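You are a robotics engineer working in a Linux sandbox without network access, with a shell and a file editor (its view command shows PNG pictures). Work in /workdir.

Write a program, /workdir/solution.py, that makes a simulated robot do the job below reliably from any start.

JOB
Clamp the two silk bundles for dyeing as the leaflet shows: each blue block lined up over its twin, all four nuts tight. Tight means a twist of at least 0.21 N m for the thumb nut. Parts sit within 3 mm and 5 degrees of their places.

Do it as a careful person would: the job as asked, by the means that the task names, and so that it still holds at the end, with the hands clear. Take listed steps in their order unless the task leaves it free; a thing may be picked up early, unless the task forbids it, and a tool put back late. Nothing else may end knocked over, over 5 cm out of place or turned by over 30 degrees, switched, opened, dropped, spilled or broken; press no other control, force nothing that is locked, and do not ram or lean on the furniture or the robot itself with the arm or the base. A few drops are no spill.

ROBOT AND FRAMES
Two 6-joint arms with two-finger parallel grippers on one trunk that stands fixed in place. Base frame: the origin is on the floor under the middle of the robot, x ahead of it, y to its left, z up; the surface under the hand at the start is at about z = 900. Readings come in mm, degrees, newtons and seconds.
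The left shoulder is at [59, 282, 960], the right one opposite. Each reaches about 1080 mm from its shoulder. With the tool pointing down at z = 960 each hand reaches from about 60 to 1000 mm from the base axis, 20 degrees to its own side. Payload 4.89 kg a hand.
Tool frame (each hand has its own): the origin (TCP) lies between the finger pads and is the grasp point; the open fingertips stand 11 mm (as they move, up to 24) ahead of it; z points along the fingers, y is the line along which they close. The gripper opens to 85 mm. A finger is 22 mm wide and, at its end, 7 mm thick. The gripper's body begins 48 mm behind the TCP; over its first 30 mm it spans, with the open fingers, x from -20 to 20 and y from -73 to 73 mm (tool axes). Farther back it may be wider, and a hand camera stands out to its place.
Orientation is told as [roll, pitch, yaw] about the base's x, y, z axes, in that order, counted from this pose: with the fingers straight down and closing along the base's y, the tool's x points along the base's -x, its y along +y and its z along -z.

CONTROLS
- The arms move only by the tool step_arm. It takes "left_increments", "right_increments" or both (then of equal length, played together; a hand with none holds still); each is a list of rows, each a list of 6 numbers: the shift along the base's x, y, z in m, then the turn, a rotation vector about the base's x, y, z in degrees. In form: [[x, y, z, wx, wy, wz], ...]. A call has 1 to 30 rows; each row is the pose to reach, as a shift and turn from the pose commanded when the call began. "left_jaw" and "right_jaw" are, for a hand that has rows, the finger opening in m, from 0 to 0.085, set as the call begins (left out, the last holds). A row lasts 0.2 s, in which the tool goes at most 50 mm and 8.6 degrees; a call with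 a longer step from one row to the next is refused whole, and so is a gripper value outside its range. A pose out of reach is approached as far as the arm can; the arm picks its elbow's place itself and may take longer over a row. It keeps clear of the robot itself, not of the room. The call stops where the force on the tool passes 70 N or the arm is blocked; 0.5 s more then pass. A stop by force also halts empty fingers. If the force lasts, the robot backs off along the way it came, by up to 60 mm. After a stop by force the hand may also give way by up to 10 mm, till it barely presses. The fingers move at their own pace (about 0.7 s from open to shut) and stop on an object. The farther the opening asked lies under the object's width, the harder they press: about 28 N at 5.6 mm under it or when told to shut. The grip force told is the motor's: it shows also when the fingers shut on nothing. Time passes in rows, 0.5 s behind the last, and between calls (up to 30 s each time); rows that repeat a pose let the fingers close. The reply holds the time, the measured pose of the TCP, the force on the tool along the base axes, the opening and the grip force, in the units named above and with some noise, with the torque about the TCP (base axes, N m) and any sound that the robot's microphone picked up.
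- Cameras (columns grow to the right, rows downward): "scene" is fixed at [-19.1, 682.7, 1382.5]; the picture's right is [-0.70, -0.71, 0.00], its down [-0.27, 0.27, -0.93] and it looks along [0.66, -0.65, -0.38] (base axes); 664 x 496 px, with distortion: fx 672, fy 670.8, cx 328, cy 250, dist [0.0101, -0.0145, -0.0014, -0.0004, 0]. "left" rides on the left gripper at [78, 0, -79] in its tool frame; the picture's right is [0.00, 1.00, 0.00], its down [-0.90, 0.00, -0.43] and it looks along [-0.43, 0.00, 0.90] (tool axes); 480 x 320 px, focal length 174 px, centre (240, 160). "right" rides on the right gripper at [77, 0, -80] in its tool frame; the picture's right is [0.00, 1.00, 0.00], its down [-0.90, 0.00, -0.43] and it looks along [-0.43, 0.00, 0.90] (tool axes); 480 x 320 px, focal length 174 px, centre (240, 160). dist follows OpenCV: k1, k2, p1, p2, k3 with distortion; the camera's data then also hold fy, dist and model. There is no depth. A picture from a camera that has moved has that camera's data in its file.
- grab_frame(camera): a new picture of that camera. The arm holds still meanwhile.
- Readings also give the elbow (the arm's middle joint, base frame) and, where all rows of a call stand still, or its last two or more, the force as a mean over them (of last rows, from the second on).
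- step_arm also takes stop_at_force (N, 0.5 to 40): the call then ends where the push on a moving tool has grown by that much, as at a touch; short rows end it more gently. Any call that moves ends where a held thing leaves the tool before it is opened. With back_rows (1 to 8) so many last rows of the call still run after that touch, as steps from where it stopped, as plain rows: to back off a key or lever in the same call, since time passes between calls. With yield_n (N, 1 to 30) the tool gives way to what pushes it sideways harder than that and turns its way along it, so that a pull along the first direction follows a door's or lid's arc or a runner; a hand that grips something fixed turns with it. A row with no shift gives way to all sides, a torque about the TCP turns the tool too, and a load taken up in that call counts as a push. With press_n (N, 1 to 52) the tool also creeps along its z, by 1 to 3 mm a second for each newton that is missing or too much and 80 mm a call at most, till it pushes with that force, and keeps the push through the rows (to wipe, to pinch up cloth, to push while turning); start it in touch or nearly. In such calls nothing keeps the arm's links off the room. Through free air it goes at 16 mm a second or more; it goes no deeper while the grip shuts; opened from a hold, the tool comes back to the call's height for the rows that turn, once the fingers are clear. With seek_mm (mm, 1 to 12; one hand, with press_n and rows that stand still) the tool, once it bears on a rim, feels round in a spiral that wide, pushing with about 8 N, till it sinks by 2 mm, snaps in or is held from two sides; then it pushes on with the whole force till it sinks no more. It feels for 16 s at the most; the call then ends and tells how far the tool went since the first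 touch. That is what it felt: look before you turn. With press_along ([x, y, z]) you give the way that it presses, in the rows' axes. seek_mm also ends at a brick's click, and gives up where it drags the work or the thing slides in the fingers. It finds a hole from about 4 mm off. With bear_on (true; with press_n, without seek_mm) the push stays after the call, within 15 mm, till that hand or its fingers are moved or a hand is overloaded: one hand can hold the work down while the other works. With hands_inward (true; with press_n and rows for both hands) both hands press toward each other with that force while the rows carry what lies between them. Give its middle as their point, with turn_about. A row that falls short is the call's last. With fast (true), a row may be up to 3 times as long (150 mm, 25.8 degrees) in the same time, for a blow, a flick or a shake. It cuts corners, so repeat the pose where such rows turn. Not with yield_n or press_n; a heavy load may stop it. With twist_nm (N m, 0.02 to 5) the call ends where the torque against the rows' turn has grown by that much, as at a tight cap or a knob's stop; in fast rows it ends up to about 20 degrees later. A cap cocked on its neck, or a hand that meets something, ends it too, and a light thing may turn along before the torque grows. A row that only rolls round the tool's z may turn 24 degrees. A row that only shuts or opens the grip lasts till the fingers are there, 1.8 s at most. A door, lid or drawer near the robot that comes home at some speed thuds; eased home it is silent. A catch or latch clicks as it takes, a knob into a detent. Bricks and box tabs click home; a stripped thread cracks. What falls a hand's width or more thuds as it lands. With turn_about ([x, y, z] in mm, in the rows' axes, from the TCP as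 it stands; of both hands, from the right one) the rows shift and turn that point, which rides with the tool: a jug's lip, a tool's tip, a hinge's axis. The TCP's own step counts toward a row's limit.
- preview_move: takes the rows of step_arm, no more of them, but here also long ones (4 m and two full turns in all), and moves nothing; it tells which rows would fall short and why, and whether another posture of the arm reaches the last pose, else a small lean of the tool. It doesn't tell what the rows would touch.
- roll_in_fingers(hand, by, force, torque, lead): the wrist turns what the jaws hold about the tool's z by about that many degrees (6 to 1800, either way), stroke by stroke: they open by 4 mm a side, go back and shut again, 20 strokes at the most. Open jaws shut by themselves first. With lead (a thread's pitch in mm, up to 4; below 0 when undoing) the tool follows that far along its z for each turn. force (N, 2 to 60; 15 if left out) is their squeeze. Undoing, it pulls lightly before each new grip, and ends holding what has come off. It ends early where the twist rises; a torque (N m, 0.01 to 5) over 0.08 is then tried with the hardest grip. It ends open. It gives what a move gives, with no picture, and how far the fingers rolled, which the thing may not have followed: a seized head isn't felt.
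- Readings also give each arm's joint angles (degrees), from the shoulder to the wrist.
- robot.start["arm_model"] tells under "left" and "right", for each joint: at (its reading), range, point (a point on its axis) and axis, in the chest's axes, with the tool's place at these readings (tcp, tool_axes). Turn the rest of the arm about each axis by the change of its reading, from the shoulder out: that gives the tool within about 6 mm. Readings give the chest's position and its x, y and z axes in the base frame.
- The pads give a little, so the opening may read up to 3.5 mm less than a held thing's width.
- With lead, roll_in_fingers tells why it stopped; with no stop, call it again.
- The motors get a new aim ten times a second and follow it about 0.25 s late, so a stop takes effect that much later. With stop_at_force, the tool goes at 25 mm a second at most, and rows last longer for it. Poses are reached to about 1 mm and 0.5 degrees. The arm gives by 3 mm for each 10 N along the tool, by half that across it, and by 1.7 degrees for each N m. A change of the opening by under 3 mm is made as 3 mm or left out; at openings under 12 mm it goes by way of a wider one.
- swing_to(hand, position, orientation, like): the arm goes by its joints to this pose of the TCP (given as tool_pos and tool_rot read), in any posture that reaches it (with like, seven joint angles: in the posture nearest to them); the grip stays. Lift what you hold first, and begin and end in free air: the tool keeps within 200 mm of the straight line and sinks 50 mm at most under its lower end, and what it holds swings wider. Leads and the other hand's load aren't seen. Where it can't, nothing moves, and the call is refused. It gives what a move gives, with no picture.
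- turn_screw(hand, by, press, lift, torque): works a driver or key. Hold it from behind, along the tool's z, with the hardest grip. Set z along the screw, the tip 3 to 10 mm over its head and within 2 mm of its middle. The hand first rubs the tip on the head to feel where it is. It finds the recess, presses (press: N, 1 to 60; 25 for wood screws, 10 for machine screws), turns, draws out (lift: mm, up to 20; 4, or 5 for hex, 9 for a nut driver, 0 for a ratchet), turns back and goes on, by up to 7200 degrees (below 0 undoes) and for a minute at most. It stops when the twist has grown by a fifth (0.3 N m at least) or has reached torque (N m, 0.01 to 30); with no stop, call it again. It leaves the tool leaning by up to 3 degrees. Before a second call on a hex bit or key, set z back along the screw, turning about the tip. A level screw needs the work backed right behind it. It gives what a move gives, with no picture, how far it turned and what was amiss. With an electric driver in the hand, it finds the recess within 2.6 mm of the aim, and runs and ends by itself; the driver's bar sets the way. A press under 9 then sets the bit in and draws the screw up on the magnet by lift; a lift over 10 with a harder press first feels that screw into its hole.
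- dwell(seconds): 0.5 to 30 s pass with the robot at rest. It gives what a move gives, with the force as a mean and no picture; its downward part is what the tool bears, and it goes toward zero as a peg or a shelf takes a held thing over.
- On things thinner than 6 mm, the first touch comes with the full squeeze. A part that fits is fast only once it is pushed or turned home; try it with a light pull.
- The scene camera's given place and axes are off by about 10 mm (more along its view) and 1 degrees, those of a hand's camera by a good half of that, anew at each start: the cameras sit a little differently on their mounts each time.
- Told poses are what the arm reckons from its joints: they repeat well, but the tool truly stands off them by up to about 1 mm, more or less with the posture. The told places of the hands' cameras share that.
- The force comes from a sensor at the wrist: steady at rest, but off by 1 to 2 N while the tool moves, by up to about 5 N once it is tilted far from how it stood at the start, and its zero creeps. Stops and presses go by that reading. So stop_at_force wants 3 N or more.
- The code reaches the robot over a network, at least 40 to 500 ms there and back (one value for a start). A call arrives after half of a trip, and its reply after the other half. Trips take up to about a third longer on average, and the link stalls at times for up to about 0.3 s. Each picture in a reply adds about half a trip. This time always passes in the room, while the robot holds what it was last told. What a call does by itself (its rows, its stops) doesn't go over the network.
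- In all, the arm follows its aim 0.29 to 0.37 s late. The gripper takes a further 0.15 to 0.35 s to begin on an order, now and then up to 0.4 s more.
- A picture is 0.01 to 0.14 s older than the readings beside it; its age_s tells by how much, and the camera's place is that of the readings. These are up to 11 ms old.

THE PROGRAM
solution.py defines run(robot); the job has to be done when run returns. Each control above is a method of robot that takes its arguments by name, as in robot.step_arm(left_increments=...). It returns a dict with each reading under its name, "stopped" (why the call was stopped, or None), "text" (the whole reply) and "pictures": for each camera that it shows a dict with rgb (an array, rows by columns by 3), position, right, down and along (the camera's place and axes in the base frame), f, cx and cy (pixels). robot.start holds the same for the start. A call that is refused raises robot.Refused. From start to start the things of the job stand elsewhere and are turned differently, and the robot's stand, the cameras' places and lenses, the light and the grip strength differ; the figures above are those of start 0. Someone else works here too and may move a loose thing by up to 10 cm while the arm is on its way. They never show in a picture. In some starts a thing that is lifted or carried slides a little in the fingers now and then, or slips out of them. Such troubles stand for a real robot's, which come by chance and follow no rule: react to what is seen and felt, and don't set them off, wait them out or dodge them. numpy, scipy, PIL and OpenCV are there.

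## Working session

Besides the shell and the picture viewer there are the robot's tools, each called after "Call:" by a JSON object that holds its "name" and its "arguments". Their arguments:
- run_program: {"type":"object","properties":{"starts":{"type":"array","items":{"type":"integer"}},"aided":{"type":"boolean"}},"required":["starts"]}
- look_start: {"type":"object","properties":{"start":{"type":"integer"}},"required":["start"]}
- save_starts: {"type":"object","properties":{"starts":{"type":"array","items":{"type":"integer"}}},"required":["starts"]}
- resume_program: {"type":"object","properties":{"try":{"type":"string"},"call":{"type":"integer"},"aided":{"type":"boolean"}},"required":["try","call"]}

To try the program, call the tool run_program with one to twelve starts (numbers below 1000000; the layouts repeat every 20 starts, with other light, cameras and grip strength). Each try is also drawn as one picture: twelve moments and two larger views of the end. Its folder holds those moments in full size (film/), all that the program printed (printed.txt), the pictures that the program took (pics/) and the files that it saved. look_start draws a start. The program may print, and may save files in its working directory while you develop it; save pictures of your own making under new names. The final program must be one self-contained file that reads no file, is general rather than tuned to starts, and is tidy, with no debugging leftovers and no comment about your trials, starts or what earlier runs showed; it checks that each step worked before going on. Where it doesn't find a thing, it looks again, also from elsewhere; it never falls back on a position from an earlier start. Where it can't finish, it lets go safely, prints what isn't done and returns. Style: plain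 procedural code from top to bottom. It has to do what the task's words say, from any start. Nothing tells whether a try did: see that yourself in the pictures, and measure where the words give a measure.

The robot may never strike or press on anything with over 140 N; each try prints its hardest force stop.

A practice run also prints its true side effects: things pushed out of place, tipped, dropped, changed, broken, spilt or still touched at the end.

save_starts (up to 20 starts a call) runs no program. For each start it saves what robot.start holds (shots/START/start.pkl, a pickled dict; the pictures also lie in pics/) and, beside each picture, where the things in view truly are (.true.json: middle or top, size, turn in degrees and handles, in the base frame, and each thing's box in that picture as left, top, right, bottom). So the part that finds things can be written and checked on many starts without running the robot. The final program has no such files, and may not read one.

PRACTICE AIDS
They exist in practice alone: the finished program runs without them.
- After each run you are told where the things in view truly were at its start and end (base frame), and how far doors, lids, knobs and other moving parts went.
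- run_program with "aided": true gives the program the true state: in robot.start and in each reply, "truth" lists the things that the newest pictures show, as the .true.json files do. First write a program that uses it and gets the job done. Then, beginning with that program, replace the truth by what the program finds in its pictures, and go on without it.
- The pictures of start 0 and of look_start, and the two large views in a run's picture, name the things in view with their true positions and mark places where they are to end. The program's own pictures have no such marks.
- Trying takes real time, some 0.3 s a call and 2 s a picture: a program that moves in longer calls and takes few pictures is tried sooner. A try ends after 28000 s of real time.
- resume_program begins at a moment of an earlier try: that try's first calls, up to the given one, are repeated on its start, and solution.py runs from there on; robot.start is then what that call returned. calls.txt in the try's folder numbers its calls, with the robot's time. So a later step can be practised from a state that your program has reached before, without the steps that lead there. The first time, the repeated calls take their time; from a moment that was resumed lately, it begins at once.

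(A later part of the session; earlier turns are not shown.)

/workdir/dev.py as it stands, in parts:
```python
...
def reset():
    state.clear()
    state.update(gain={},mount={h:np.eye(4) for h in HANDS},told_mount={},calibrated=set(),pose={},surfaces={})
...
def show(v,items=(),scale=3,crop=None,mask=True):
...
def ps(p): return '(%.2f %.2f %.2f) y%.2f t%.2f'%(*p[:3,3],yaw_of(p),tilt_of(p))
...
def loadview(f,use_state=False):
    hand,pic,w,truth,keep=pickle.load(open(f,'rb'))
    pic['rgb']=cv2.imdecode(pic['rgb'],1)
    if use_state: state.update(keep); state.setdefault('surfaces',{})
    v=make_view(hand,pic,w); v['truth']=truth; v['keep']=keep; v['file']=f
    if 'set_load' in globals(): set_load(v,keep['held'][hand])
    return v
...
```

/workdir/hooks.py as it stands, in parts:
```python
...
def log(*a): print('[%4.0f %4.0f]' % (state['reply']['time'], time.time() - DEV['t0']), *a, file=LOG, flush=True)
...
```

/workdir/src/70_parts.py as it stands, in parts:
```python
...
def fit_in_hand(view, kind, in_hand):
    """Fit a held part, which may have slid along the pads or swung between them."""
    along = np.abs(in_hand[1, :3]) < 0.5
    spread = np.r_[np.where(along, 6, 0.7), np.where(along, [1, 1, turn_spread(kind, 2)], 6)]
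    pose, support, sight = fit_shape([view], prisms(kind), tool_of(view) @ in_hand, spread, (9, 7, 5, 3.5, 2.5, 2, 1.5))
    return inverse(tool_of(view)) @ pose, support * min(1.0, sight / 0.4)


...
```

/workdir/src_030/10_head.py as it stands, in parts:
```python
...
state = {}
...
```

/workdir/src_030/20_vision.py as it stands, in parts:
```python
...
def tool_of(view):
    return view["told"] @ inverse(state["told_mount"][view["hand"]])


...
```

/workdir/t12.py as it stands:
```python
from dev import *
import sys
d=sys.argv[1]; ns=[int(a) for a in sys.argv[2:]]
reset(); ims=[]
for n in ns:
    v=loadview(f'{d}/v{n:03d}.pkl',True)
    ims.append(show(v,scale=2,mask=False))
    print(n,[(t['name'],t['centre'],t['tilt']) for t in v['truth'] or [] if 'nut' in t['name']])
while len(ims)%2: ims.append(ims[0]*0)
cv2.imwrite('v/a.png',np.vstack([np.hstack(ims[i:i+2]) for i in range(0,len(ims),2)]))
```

```bash
cd /workdir; for d in runs/032_*; do echo "== $d"; grep -E "\] place plan.*-> False|\] pick plan.*-> False|sits_right.*-> False|plan_aside|start_nut.*False|put_on_studs.*False|fit_base.*False|held thing|search_askew|plan_clearing|slide_clear|find_base_again" $d/log.txt | cut -c1-170 | head -12; echo "tighten: $(grep -E '\] tighten' $d/log.txt | awk '{print $(NF-2)":"substr($NF,1,1)}' | tr '\n' ' ')"; done
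```

```text
== runs/032_start502
[  90   91] pick plan(white ('right', False, 0, 0) cost 3 tgt (664.9 56.2 921.0) y-84.6 t0.0 ) -> False 
[ 154  154] plan_aside right -> aside((778.0 8.0 900.0) y90.0 t0.0) 
[ 598  566] find_base_again right -> None 
[ 936 1138] find_base_again left -> None 
tighten: 0.35:T 0.34:T 0.34:T 0.33:T 0.35:F 0.34:T 0.34:T 0.33:T 0.32:T 
== runs/032_start503
[ 181  162] fit_base v35 -> False (626.8 -43.4 900.0) y-79.1 t0.0 
[ 183  164] find_base_again right -> None 
[ 212  185] pick plan(square ('left', False, 0, 0) cost 2 tgt (643.0 -127.4 935.0) y56.0 t0.0 ) -> False 
[ 323  272]    play right 4 {} (805.2 -66.2 961.5) y90.1 t0.2 F [0.1, -0.5, 0.1] T [0.08, 0.03, 0.0] w 14.8 ['stopped in row 4 (right hand): the held thing left the tool;
[ 323  272] place plan(bar ('right', False, 0, 0) cost 3 tgt (642.7 -126.5 950.0) y100.9 t0.0 ) -> False 
[ 552  497] find_base_again right -> None 
[ 915 1103] find_base_again left -> None 
tighten: 0.35:F 0.34:T 0.34:T 0.33:T 0.32:T 0.35:F 0.34:T 0.34:T 0.33:T 0.32:T 
== runs/032_start508
[ 240  221] sits_right right square@(750.6 -169.3 935.0) y-135.3 t0.0 (85.0 0.0 35.0) y-45.0 t0.0 -> False (6.2 -0.8 0.0) y-0.2 t0.0 
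[ 585  551] find_base_again right -> None 
[ 948 1167] find_base_again left -> None 
tighten: 0.35:T 0.34:T 0.34:T 0.33:T 0.35:T 0.34:T 0.34:T 0.33:T 
== runs/032_start511
[ 116  118] sits_right right white@(705.0 100.3 921.0) y-85.5 t0.0 (-85.0 0.0 21.0) y0.0 t0.0 -> False (3.0 0.9 0.0) y-0.2 t0.0 
[ 505  475] find_base_again right -> None 
[ 858 1089] find_base_again left -> None 
tighten: 0.35:T 0.34:T 0.34:T 0.33:T 0.35:F 0.34:T 0.34:T 0.33:T 0.32:T 
== runs/032_start516
[ 437  417] find_base_again right -> None 
[ 774 1020] find_base_again left -> None 
tighten: 0.35:T 0.34:T 0.34:T 0.33:T 0.35:F 0.34:T 0.34:T 0.33:T 0.32:T 
== runs/032_start517
[ 120  112] sits_right right white@(626.7 65.3 921.0) y-87.7 t0.0 (-85.0 0.0 21.0) y0.0 t0.0 -> False (2.9 0.4 0.0) y0.3 t0.0 
[ 284  247]    play left 9 {} (699.3 71.4 960.9) y-87.3 t0.1 F [-0.1, -0.1, 0.1] T [0.03, -0.01, 0.0] w 14.8 ['stopped in row 5 (left hand): the held thing left the tool;
[ 284  247] place plan(bar ('left', False, 0, 0) cost 2 tgt (625.6 68.2 950.0) y92.2 t0.0 ) -> False 
[ 587  540] find_base_again right -> None 
[ 958 1220] find_base_again left -> None 
tighten: 0.35:T 0.34:T 0.34:T 0.33:T 0.35:T 0.34:T 0.34:T 0.33:T 
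```

View /workdir/runs/032_start511/film.png

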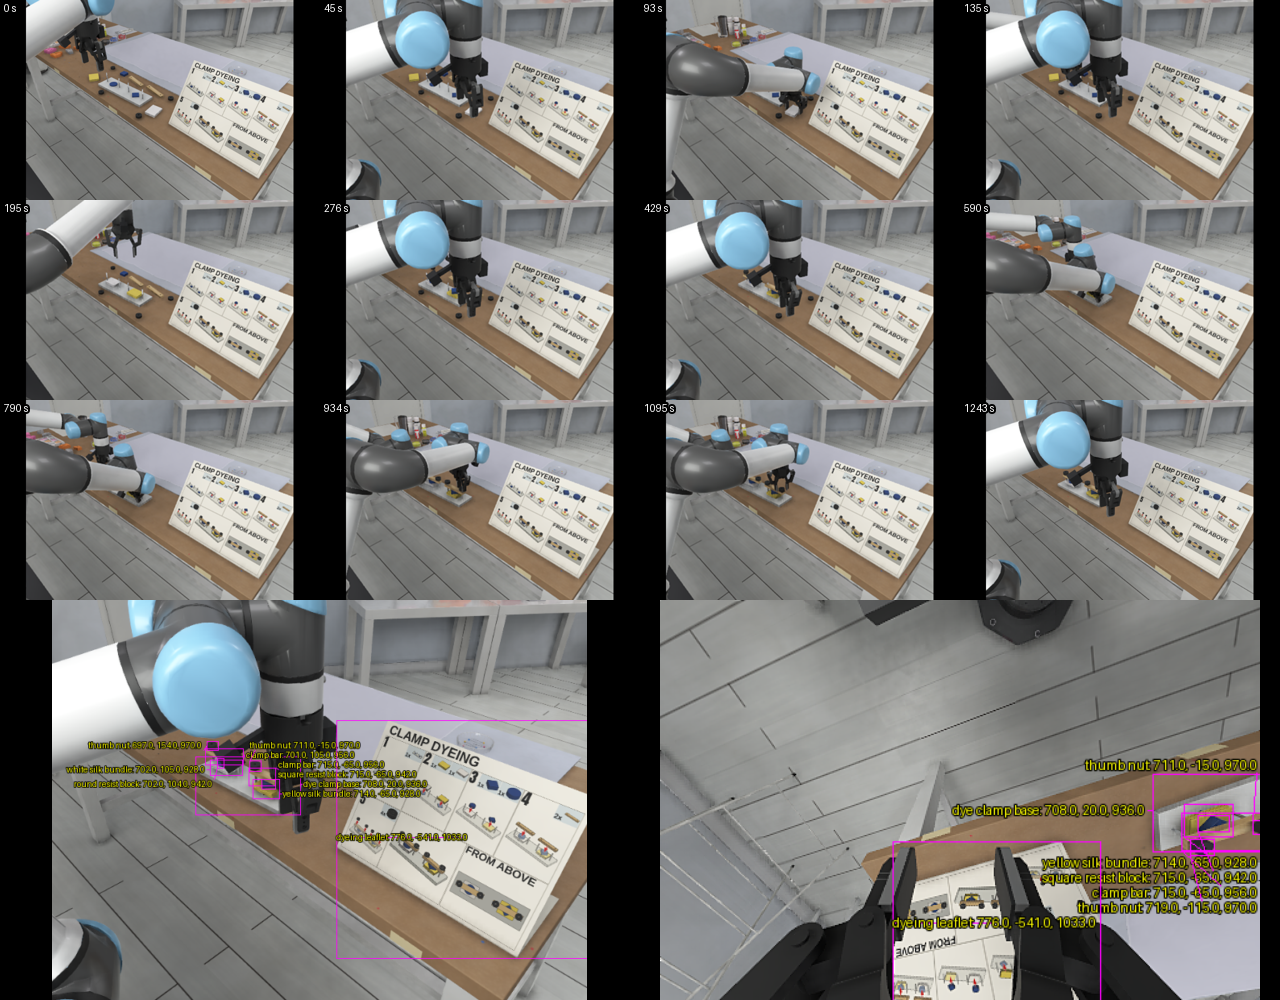

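```bash
cd /workdir && for d in runs/032_* runs/028_start5{07,13,19}; do echo "== $d"; grep -E "\] sits_right" $d/log.txt | grep -v " bar@" | sed -E 's/.*sits_right (left|right) ([a-z]+)@.*-> (True|False) (.*) t0.0.*/\1 \2 \3 \4/' | tr '\n' ';'; echo; done; echo; awk '/^\[  90/,/^\[ 160/' runs/032_start502/log.txt | grep -vE "look|fit_in_hand" | cut -c1-200 | head -50
```

```text
== runs/032_start502
left white True (-0.8 1.5 0.0) y-0.5;left yellow True (-1.3 -0.4 0.0) y0.6;right round True (0.7 0.0 0.0) y-0.0;left square True (-0.1 0.1 0.0) y-0.6;
== runs/032_start503
right white True (0.5 -0.1 0.0) y-0.2;left yellow True (0.2 0.9 0.0) y0.1;right round True (0.8 0.3 0.0) y-0.0;left square True (-0.5 -0.2 0.0) y0.3;
== runs/032_start508
right white True (-0.5 1.0 0.0) y0.3;left yellow True (-0.4 -1.4 0.0) y-0.3;right round True (0.7 -0.1 0.0) y-0.0;right square False (6.2 -0.8 0.0) y-0.2;right square True (0.4 -0.5 0.0) y0.2;
== runs/032_start511
right white False (3.0 0.9 0.0) y-0.2;left white True (0.1 0.6 0.0) y0.1;left yellow True (1.4 0.7 0.0) y-0.1;right round True (-0.2 0.2 0.0) y0.0;left square True (0.8 0.9 0.0) y-0.0;
== runs/032_start516
right white True (0.2 -0.7 0.0) y0.1;left yellow True (0.1 -0.2 0.0) y-0.1;right round True (-0.6 1.0 0.0) y-0.0;left square True (-0.9 -0.3 0.0) y-0.5;
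== runs/032_start517
right white False (2.9 0.4 0.0) y0.3;left white True (-0.3 0.1 0.0) y0.1;left yellow True (0.9 -0.3 0.0) y0.0;right round True (0.2 0.1 0.0) y0.0;left square True (0.2 0.4 0.0) y0.2;
== runs/028_start507
right white True (0.9 -0.9 0.0) y-0.3;right yellow True (0.1 0.0 0.0) y-0.4;right round True (0.5 -0.2 0.0) y0.0;left square True (-0.0 0.1 0.0) y-0.5;
== runs/028_start513
left white True (-1.2 -0.3 0.0) y0.0;left yellow True (1.0 0.8 0.0) y-0.2;right round True (1.2 0.2 0.0) y0.0;left square True (-0.2 -0.0 0.0) y-0.0;
== runs/028_start519
right white True (0.6 -0.9 0.0) y0.3;left yellow False (-1.2 -1.5 0.0) y-0.1;right yellow False (-1.9 -1.3 0.0) y0.3;right yellow True (-1.4 -0.9 0.0) y0.3;left round True (0.1 -0.2 0.0) y-0.0;left square True (0.0 0.5 0.0) y-0.1;

[  90   91] pick plan(white ('right', False, 0, 0) cost 3 tgt (664.9 56.2 921.0) y-84.6 t0.0 ) -> False 
[ 111  115] map_parts [v22 v23 v24 v25] -> [] wh(736 -280 900) ye(694 238 900) ro(795 -186 900) sq(838 213 900) ba(854 39 900) ba(852 -122 900) nu(763 194 900) nu(812 -275 900) nu(794 82 900) nu(777 -
[ 111  115] find_parts -> [v22 v23 v24 v25] 
[ 111  115] plan_move [white@(735.7 -280.0 900.0) y47.0 t0.0] (-85.0 0.0 21.0) y-0.0 t0.0 -> plan(white ('right', False, -12, 0) cost 15 tgt (664.9 56.2 921.0) y95.4 t0.0 ) 
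[ 120  120] refit_part right white@(736.0 -280.4 900.0) y46.7 t0.0 -> True 
[ 121  121] refit_part right white@(735.1 -280.8 900.0) y46.8 t0.0 -> True 
[ 125  124]    play right 10 {'stop_at_force': 5} (737.2 -279.2 924.7) y-133.2 t12.1 F [0.2, -1.4, 1.1] T [0.19, 0.0, -0.02] w 70.4 []
[ 128  127] pick plan(white ('right', False, -12, 0) cost 15 tgt (664.9 56.2 921.0) y95.4 t0.0 ) -> True 
[ 130  128]    go_by (737 -279 960 y-133) (737 -279 960 y-133) (778 -103 960 y-109) (762 67 960 y-87) (747 66 960 y-85) (747 66 966 y-85)
[ 134  134] check_load right v31 -> True in_hand [ 3.79  0.   26.01] seen-first [ 1.71 -0.2  -0.82] (747.2 63.8 939.6) y95.4 t0.3 | 
[ 134  134] fit_base v31 -> True (673.4 -29.2 900.0) y-84.2 t0.0 
[ 134  134]    go_by (747 66 966 y-85) (665 57 967 y-84)
[ 136  136] check_load right v32 -> True in_hand [11.29  0.   16.4 ] seen-first [ 7.76 -0.71 -8.37] (663.5 64.6 948.8) y95.9 t0.2 | 
[ 136  136] fit_base v32 -> True (672.7 -30.5 900.0) y-84.6 t0.0 
[ 141  141] creep right (665.5 46.5 954.4) y-84.6 t12.0 -> None err [ 0.13 -0.1   0.01] yaw -0.12
[ 143  143]    play right 9 {'stop_at_force': 4.0} (665.5 46.5 946.0) y-84.5 t11.9 F [-0.2, 0.0, 1.2] T [0.02, -0.03, 0.01] w 56.1 ["stopped in row 6 (right hand): the force on the tool changed by as 
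[ 143  143] load_level right -> 927.62 
[ 144  144]    go_by (666 46 981 y-85) (665 46 1025 y-85)
[ 146  146] check_load right v33 -> True in_hand [ 3.6   0.   25.09] seen-first [ 0.56 -0.06 -0.38] (665.2 44.5 998.9) y95.4 t0.4 | 
[ 146  146] fit_base v33 -> True (673.1 -27.8 900.0) y-84.4 t0.0 
[ 146  146]    go_by (665 46 1025 y-85) (665 46 1025 y-85) (665 58 1025 y-84) (665 58 966 y-84)
[ 148  148] check_load right v34 -> True in_hand [-5.75  0.   19.27] seen-first [-9.28 -0.72 -5.51] (665.1 48.6 948.6) y95.4 t0.4 | 
[ 148  148] fit_base v34 -> True (672.8 -30.4 900.0) y-84.6 t0.0 
[ 153  152] creep right (663.9 63.9 953.6) y-84.6 t12.0 -> None err [ 0.13 -0.55  0.55] yaw 0.00
[ 154  154]    play right 10 {'stop_at_force': 4.0} (663.8 63.3 946.0) y-84.6 t11.6 F [0.0, -0.1, 0.7] T [0.0, -0.01, 0.02] w 56.1 ["stopped in row 6 (right hand): the force on the tool changed by as 
[ 154  154] load_level right -> 928.28 
[ 154  154] plan_aside right -> aside((778.0 8.0 900.0) y90.0 t0.0) 
[ 156  157]    go_by (664 63 981 y-85) (664 63 981 y-85) (747 71 981 y-87) (752 15 981 y-89) (778 18 981 y-90) (778 18 953 y-90)
[ 159  163] check_load right v35 -> True in_hand [ 3.55  0.   24.83] seen-first [ 0.28 -0.07 -0.31] (777.3 15.8 927.5) y89.7 t0.1 | 
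[ 159  163]    go_by (778 18 953 y-90) (778 10 945 y-90)
[ 161  166] check_load right v36 -> True in_hand [ 3.59  0.   25.04] seen-first [ 0.51 -0.06 -0.37] (778.1 8.0 919.8) y89.7 t0.1 | 
[ 165  170] creep right (778.0 9.7 940.2) y-90.0 t12.0 -> None err [ 0.2  -0.1  -0.14] yaw 0.39
[ 168  172]    play right 10 {'stop_at_force': 4.0} (778.4 9.5 925.1) y-90.4 t11.8 F [-0.1, -0.4, 0.7] T [0.04, -0.01, 0.02] w 56.1 ["stopped in row 10 (right hand): the force on the tool changed by a
[ 168  172] load_level right -> 899.85 
[ 172  175] place plan(white ('right', False, -12, 0) cost 15 tgt (778.0 8.0 900.0) y90.0 t0.0 relay) -> True 
[ 172  175] plan_move [white@(778.0 8.0 900.0) y90.0 t0.0] (-85.0 0.0 21.0) y-0.0 t0.0 -> plan(white ('left', False, 0, 0) cost 3 tgt (664.8 54.3 921.0) y95.4 t0.0 ) 
[ 182  180] refit_part left white@(777.3 7.3 900.0) y89.1 t0.0 -> True 
[ 184  181] refit_part left white@(776.5 7.2 900.0) y89.3 t0.0 -> True 
[ 188  183]    play left 10 {'stop_at_force': 5} (776.5 7.1 922.7) y-91.2 t0.1 F [-0.1, 0.0, 0.9] T [0.0, -0.01, 0.01] w 70.4 []
[ 190  186] pick plan(white ('left', False, 0, 0) cost 3 tgt (664.8 54.3 921.0) y95.4 t0.0 ) -> True 
[ 192  188]    go_by (777 7 958 y-91) (777 7 958 y-91) (748 60 958 y-85) (748 60 958 y-85) (748 60 958 y-85) (748 60 964 y-85)
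[ 194  190] check_load left v40 -> True in_hand [ 1.63  0.   22.98] seen-first [-0.09  0.06  0.12] (746.5 61.4 940.8) y95.1 t0.1 | 
[ 194  190] fit_base v40 -> True (672.4 -28.0 900.0) y-84.8 t0.0 
[ 194  190]    go_by (748 60 964 y-85) (665 55 964 y-85)
[ 196  192] check_load left v41 -> True in_hand [ 1.63  0.   22.97] seen-first [-0.28  0.23  0.35] (663.8 55.8 940.8) y95.1 t0.1 | 
[ 196  192] fit_base v41 -> True (671.5 -28.2 900.0) y-84.8 t0.0 
[ 201  196] creep left (664.0 54.8 959.0) y-84.8 t0.0 -> None err [-0.1   0.7  -0.27] yaw -0.01
[ 203  198]    play left 9 {'stop_at_force': 4.0} (663.6 54.8 943.7) y-84.8 t0.0 F [-0.1, -0.1, 1.7] T [0.01, 0.02, 0.01] w 56.1 ["stopped in row 9 (left hand): the force on the tool changed by as muc
[ 203  198] load_level left -> 920.73 
[ 207  201] place plan(white ('left', False, 0, 0) cost 3 tgt (664.8 54.3 921.0) y95.4 t0.0 ) -> True 
```

```bash
cd /workdir && for d in runs/032_* runs/028_start5{07,13,19}; do echo "== $d"; awk '/plan_move \[white/{f=1} /install white/{f=0} f' $d/log.txt | grep -E "fit_in_hand|check_load|sits_right" | sed -E 's/^\[[ 0-9]*\] //' | awk '/^fit_in_hand/{q=$NF; v=$2; n++} /^check_load/{sub(/.*seen-first/,""); sub(/\].*/,"]"); print v, "fit", q, "tries", n, $0; n=0} /^sits_right/{sub(/.*->/,"sits"); print}' | head -14; done; python t12.py runs/032_start502 30 31 32 34
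```

```text
== runs/032_start502
v31 fit 0.90] tries 2  [ 1.71 -0.2  -0.82]
v32 fit 0.50] tries 1  [ 7.76 -0.71 -8.37]
v33 fit 0.60] tries 1  [ 0.56 -0.06 -0.38]
v34 fit 0.23] tries 5  [-9.28 -0.72 -5.51]
v35 fit 0.67] tries 1  [ 0.28 -0.07 -0.31]
v36 fit 0.71] tries 1  [ 0.51 -0.06 -0.37]
v40 fit 0.92] tries 2  [-0.09  0.06  0.12]
v41 fit 0.68] tries 1  [-0.28  0.23  0.35]
sits True (-0.8 1.5 0.0) y-0.5 t0.0 
== runs/032_start503
v23 fit 0.72] tries 2  [-0.32 -0.02  2.43]
v24 fit 0.30] tries 5  [-1.94 -0.46  3.62]
sits True (0.5 -0.1 0.0) y-0.2 t0.0 
== runs/032_start508
v23 fit 0.57] tries 2  [-2.14 -0.31  0.99]
v24 fit 0.24] tries 5  [ 0.69 -0.5  -0.35]
sits True (-0.5 1.0 0.0) y0.3 t0.0 
== runs/032_start511
v23 fit 0.83] tries 2  [ 1.55 -0.69 -0.52]
v24 fit 0.68] tries 1  [ 2.91 -0.32  0.55]
sits False (3.0 0.9 0.0) y-0.2 t0.0 
v29 fit 0.86] tries 2  [-0.57  0.97  0.36]
v30 fit 0.22] tries 5  [-0.57  0.97  0.36]
sits True (0.1 0.6 0.0) y0.1 t0.0 
== runs/032_start516
v23 fit 0.93] tries 2  [ 0.79 -0.14 -0.4 ]
v24 fit 0.56] tries 1  [ 0.37 -0.16  0.02]
sits True (0.2 -0.7 0.0) y0.1 t0.0 
== runs/032_start517
v23 fit 0.56] tries 2  [-1.56 -0.13  0.76]
v24 fit 0.24] tries 5  [2.6  0.02 2.31]
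sits False (2.9 0.4 0.0) y0.3 t0.0 
v29 fit 0.62] tries 2  [ 0.56  0.22 -0.33]
v30 fit 0.77] tries 1  [ 1.62  0.28 -0.76]
sits True (-0.3 0.1 0.0) y0.1 t0.0 
== runs/028_start507
v23 fit 0.91] tries 2  [0.54 0.11 0.05]
v24 fit 0.52] tries 1  [0.47 0.1  0.19]
sits True (0.9 -0.9 0.0) y-0.3 t0.0 
== runs/028_start513
v23 fit 0.61] tries 2  [-1.3   0.22  0.46]
v24 fit 0.27] tries 5  [1.57 0.04 1.31]
sits True (-1.2 -0.3 0.0) y0.0 t0.0 
== runs/028_start519
v23 fit 0.80] tries 2  [-0.42 -0.12  0.17]
v24 fit 0.76] tries 1  [-0.85 -0.67  0.69]
sits True (0.6 -0.9 0.0) y0.3 t0.0 
30 []
31 []
32 []
34 []
```

View /workdir/v/a.png

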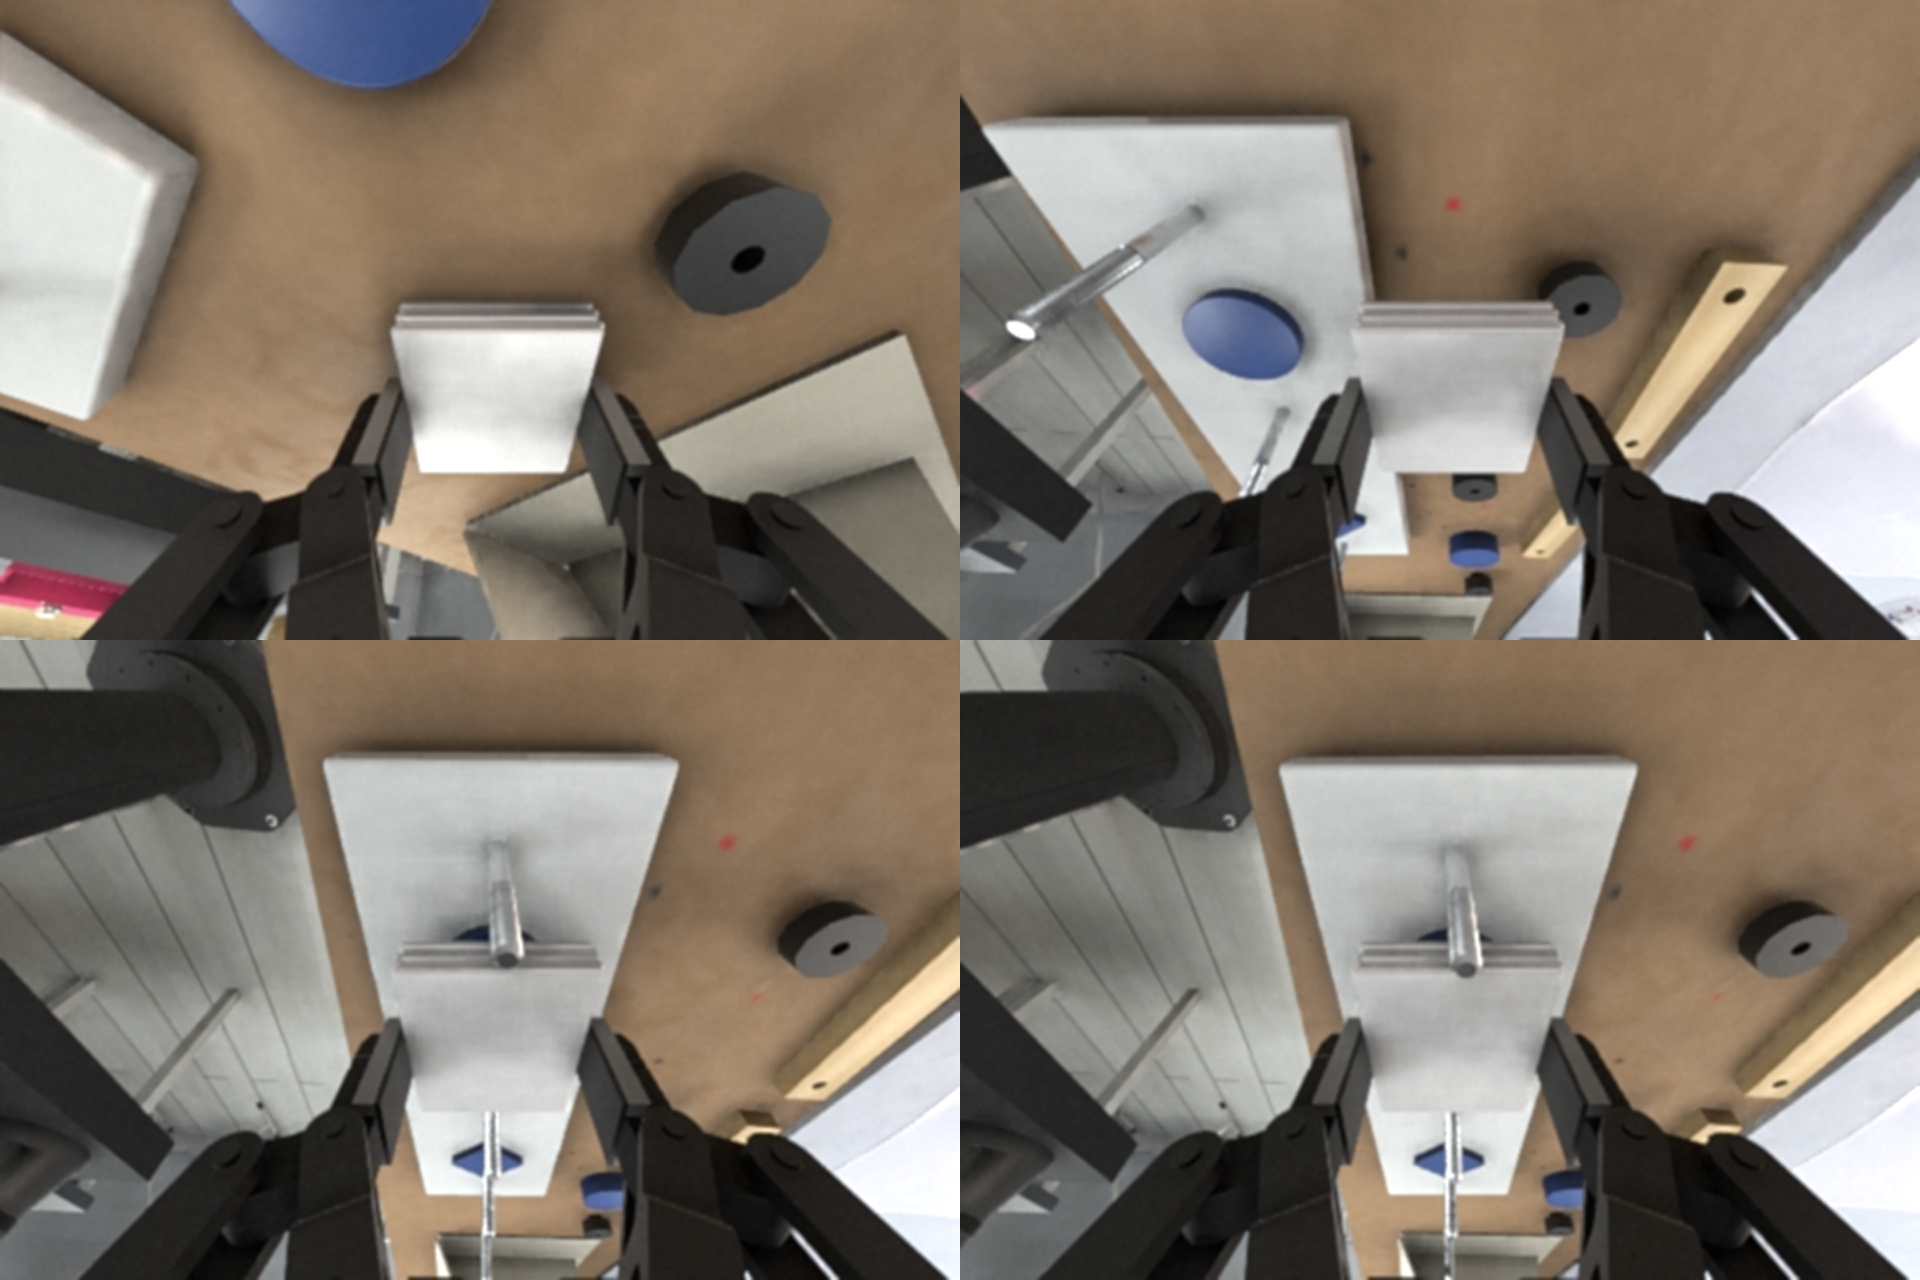

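```bash
cd /workdir && cat > /tmp/t.py <<'EOF'
import re,glob,numpy as np
for d in sorted(glob.glob('runs/032_*')+glob.glob('runs/028_*')+glob.glob('runs/027_*')):
    L=open(d+'/log.txt').read().split('\n'); cur=[]; kind=None; out=[]; looks={}
    for l in L:
        m=re.search(r'\] look (\d+) (\w+) \(([-\d.]+) ([-\d.]+) ([-\d.]+)\) y([-\d.]+) t([-\d.]+)',l)
        if m: looks[m[1]]=(m[2][0],float(m[5]),float(m[7]))
        m=re.search(r'\] pick plan\((\w+)',l)
        if m: kind=m[1]; cur=[]
        m=re.search(r'fit_base v(\d+) -> (\w+) \(([-\d.]+) ([-\d.]+) [-\d.]+\) y([-\d.]+)',l)
        if m: cur.append((m[1],float(m[3]),float(m[4]),float(m[5])))
        if '] sits_right' in l and len(cur)>=3:
            n,x,y,a=cur[-1]; s=[]
            for k,x2,y2,a2 in cur[-3:-1]:
                c,sn=np.cos(np.radians(a)),np.sin(np.radians(a)); st=85*(-1 if kind in('white','round') else 1)*(kind!='bar')
                dx,dy=x2-x,y2-y
                s.append('%+.1f %+.1f'%(c*dx+sn*dy,-sn*dx+c*dy+st*np.radians(a2-a)))
            out.append('%s %s v%s t%.0f [%s]'%(kind[:2],looks[k][0],k,looks[k][2],' | '.join(s)))
    print(d[5:],'; '.join(out))
EOF
python /tmp/t.py
```

```text
027_start210 ro l v10 t0 [-0.2 +0.3 | +0.3 +0.1]; sq l v16 t0 [-0.3 +0.2 | -0.3 +0.0]; ba l v22 t0 [+0.1 +0.2 | +0.1 +0.4]; ba r v33 t0 [+0.3 +0.4 | +0.3 +0.2]
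028_start507 wh r v24 t0 [+0.1 -0.4 | -0.1 -0.4]; ye r v30 t0 [-0.1 +0.3 | -0.0 -0.2]; ro r v36 t0 [-0.3 +0.6 | +0.1 -0.0]; sq l v42 t0 [+0.3 +0.6 | -0.1 +0.0]; ba r v48 t0 [-0.2 +0.4 | -0.3 -0.2]; ba r v65 t0 [-0.5 +0.6 | +0.4 -0.2]
028_start511 
028_start513 wh l v24 t0 [+0.4 +0.8 | -0.1 -0.1]; ye l v30 t0 [+1.3 +0.3 | -0.2 +0.2]; ro r v36 t24 [+0.1 +0.3 | +0.1 +0.1]; sq l v42 t0 [+0.4 +0.4 | +0.1 +0.3]; ba l v48 t0 [+0.8 +0.3 | -0.3 -0.1]; ba r v54 t0 [-0.2 +0.9 | +0.0 +0.1]
028_start519 wh r v24 t24 [+0.1 -0.9 | +0.1 -0.1]; ye l v30 t0 [-0.3 -0.0 | -0.1 +0.2]; ye r v36 t0 [-0.0 -0.1 | -0.0 -0.3]; ye r v42 t0 [+0.0 +0.2 | +0.0 +0.0]; ro l v48 t12 [-1.2 +0.5 | -0.7 -0.0]; sq l v54 t0 [-0.3 +0.2 | -0.4 -0.4]; ba l v60 t0 [-0.2 +0.2 | -0.2 -0.2]; ba r v71 t0 [-0.1 +0.2 | +0.1 -0.1]
032_start502 wh l v41 t0 [-0.1 +0.8 | -0.0 -0.1]; ye l v47 t0 [-0.8 +0.0 | -0.2 -0.1]; ro r v53 t12 [-0.5 +0.4 | -0.2 +0.2]; sq l v59 t0 [-0.4 +0.6 | +0.2 +0.2]; ba r v65 t0 [+0.1 -0.1 | +0.1 -0.4]; ba r v76 t0 [-0.1 +0.1 | +0.2 -0.0]
032_start503 wh r v24 t12 [+0.3 +0.8 | -0.0 -0.1]; ye l v30 t0 [-0.1 -0.3 | -0.1 -0.1]; ro r v37 t12 [+0.1 -0.2 | -0.4 -0.2]; sq l v51 t0 [-0.2 +0.4 | -0.4 +0.3]; ba l v57 t0 [+0.1 +0.1 | +0.5 +0.0]; ba r v72 t0 [-0.4 +0.3 | -0.1 -0.2]
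032_start508 wh r v24 t0 [+0.1 +0.0 | -0.1 +0.0]; ye l v30 t24 [-0.5 -0.6 | -0.2 -0.0]; ro r v36 t0 [-0.1 +0.7 | -0.1 -0.1]; sq r v42 t12 [-0.1 +0.4 | +0.1 -0.1]; sq r v48 t0 [-0.1 +0.2 | -0.0 +0.1]; ba l v54 t0 [-0.5 -0.5 | -0.3 +0.1]; ba r v65 t0 [-0.5 +0.3 | +0.2 -0.2]
032_start511 wh r v24 t0 [+0.1 -0.3 | -0.3 +0.1]; wh l v30 t0 [-0.2 +0.0 | -0.2 -0.0]; ye l v36 t0 [+0.7 +0.1 | +0.7 -0.2]; ro r v42 t24 [+0.3 -0.7 | +0.1 -0.0]; sq l v48 t0 [+0.0 +0.5 | -0.1 +0.5]; ba l v54 t0 [-0.1 -0.1 | -0.2 +0.2]; ba r v60 t0 [-0.6 +0.8 | -0.2 +0.0]
032_start516 wh r v24 t0 [-0.3 +0.5 | -0.2 +0.1]; ye l v30 t0 [+0.2 +0.5 | +0.5 +0.3]; ro r v36 t0 [-0.2 +0.9 | -0.2 -0.0]; sq l v42 t0 [+0.1 +0.3 | -0.1 +0.0]; ba l v48 t0 [+0.1 -0.0 | +0.1 -0.0]; ba r v54 t0 [-0.3 +0.4 | -0.2 -0.2]
032_start517 wh r v24 t0 [+0.3 -0.0 | +0.1 +0.1]; wh l v30 t0 [-0.2 +0.0 | -0.5 -0.1]; ye l v36 t0 [+0.1 +0.6 | +0.3 -0.1]; ro r v42 t24 [-0.4 +1.0 | +0.3 -0.0]; sq l v48 t0 [+0.0 +0.2 | -0.1 +0.1]; ba l v63 t0 [+0.0 +1.0 | +0.0 +0.0]; ba r v74 t0 [-0.6 +0.3 | -0.0 -0.4]
```

```bash
cd /workdir && awk '/plan_move \[square/{f=1} /sits_right right square/{if(f){print; exit}} f' runs/032_start508/log.txt | cut -c1-190; for d in runs/032_* runs/028_start5{07,13,19}; do grep -E "check_load" $d/log.txt | python -c "
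import sys,re,numpy as np
o=[]
for l in sys.stdin:
    m=re.search(r'(v\d+).*seen-first \[(.*?)\]',l)
    if m:
        a=np.array(m[2].split(),float)
        if np.hypot(a[0],a[2])>2.5: o.append('%s %.1f %.1f'%(m[1],a[0],a[2]))
print('$d'[5:],'; '.join(o))"; done
```

```text
[ 201  192] plan_move [square@(863.8 3.1 900.0) y29.1 t0.0] (85.0 0.0 35.0) y45.0 t0.0 -> plan(square ('right', False, 12, 0) cost 23 tgt (754.8 -166.1 935.0) y-135.2 t0.0 ) 
[ 205  195] look 38 right (861.3 1.4 1024.6) y-150.7 t12.0 w 50.4
[ 205  195] refit_part right square@(862.5 2.7 900.0) y29.4 t0.0 -> True 
[ 207  196] look 39 right (859.8 1.8 957.8) y-150.6 t12.0 w 50.4
[ 207  196] refit_part right square@(862.9 2.6 900.0) y29.2 t0.0 -> True 
[ 211  199]    play right 10 {'stop_at_force': 5} (860.4 1.4 927.6) y-150.6 t12.0 F [0.7, -0.1, 0.1] T [0.04, 0.11, 0.03] w 50.4 []
[ 214  201] look 40 right (860.4 1.5 927.7) y-150.6 t12.0 w 36.0
[ 214  201] fit_in_hand v40 square (-3.2 0.0 27.4) y180.0 t12.0 -> [(-4.5 0.0 28.4) y-180.0 t11.7 1.00] 
[ 214  201] pick plan(square ('right', False, 12, 0) cost 23 tgt (754.8 -166.1 935.0) y-135.2 t0.0 ) -> True 
[ 216  203]    go_by (860 1 963 y-151) (860 1 963 y-151) (843 -165 963 y-151) (843 -165 963 y-151) (828 -164 963 y-151) (828 -164 982 y45)
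[ 225  211] look 41 right (827.8 -164.0 982.6) y45.0 t12.1 w 36.0
[ 225  211] fit_in_hand v41 square (-4.5 0.0 28.4) y-180.0 t11.7 -> [(-4.7 0.0 28.6) y-180.0 t11.7 0.96] 
[ 225  211] check_load right v41 -> True in_hand [-3.16  0.   27.38] seen-first [-0.15  0.    0.18] (825.7 -166.1 955.4) y-135.0 t0.1 | 
[ 225  211] fit_base v41 -> True (756.1 -80.3 900.0) y-90.2 t0.0 
[ 225  211]    go_by (828 -164 982 y45) (758 -163 982 y45)
[ 227  212] look 42 right (757.8 -163.2 982.2) y44.9 t12.1 w 36.0
[ 227  212] fit_in_hand v42 square (-4.7 0.0 28.6) y-180.0 t11.7 -> [(-15.1 -0.0 39.0) y179.9 t1.1 0.56] 
[ 227  212] check_load right v42 -> True in_hand [-13.75   0.    37.93] seen-first [-10.58  -0.02  10.53] (761.5 -159.7 942.1) y-135.0 t10.7 | 
[ 227  212] fit_base v42 -> True (755.6 -80.5 900.0) y-90.2 t0.0 
[ 232  216] creep right (746.3 -174.5 988.3) y44.8 t1.4 -> None err [ 0.13  0.04 -0.46] yaw -0.07
[ 235  218]    play right 9 {'stop_at_force': 4.0} (745.6 -174.5 968.3) y44.9 t1.1 F [0.9, -0.6, 0.2] T [0.09, 0.11, 0.01] w 36.0 []
[ 235  218] load_level right -> 930.14 
[ 240  221] place plan(square ('right', False, 12, 0) cost 23 tgt (754.8 -166.1 935.0) y-135.2 t0.0 ) -> True 
[ 240  221] look 43 right (745.2 -174.5 1024.9) y44.9 t1.1 w 49.9
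[ 240  221] fit_base v43 -> True (755.7 -80.4 900.0) y-90.2 t0.0 
[ 240  221] sits_right right square@(750.6 -169.3 935.0) y-135.3 t0.0 (85.0 0.0 35.0) y-45.0 t0.0 -> False (6.2 -0.8 0.0) y-0.2 t0.0 
032_start502 v32 7.8 -8.4; v34 -9.3 -5.5
032_start503 v24 -1.9 3.6; v50 1.3 4.3; v51 1.2 4.5
032_start508 v42 -10.6 10.5
032_start511 v24 2.9 0.6; v54 -0.3 2.7
032_start516 v29 0.7 6.1; v30 -0.9 7.4
032_start517 v24 2.6 2.3
028_start507 
028_start513 
028_start519 
```

```bash
cd /workdir && cat > /tmp/t.py <<'EOF'
exec(open('/workdir/dev.py').read())
reset(); ims=[]
for n in (40,41,42,43):
    v=loadview(f'runs/032_start508/v{n:03d}.pkl',True)
    h=state['held']['right']; items=[]
    if h:
        p,f=fit_in_hand(v,'square',h['seen']); print(n,ps(p),f); items=[('square',tool_of(v)@p)]
    ims.append(show(v,items,scale=3,mask=False,crop=(120,80,360,280)))
cv2.imwrite('v/a.png',np.vstack([np.hstack(ims[i:i+2]) for i in range(0,len(ims),2)]))
EOF
python /tmp/t.py
```

```text
41 (-4.67 0.00 28.62) y-179.99 t11.69 0.9629629629629629
42 (-15.10 -0.02 38.97) y179.94 t1.14 0.5625
```

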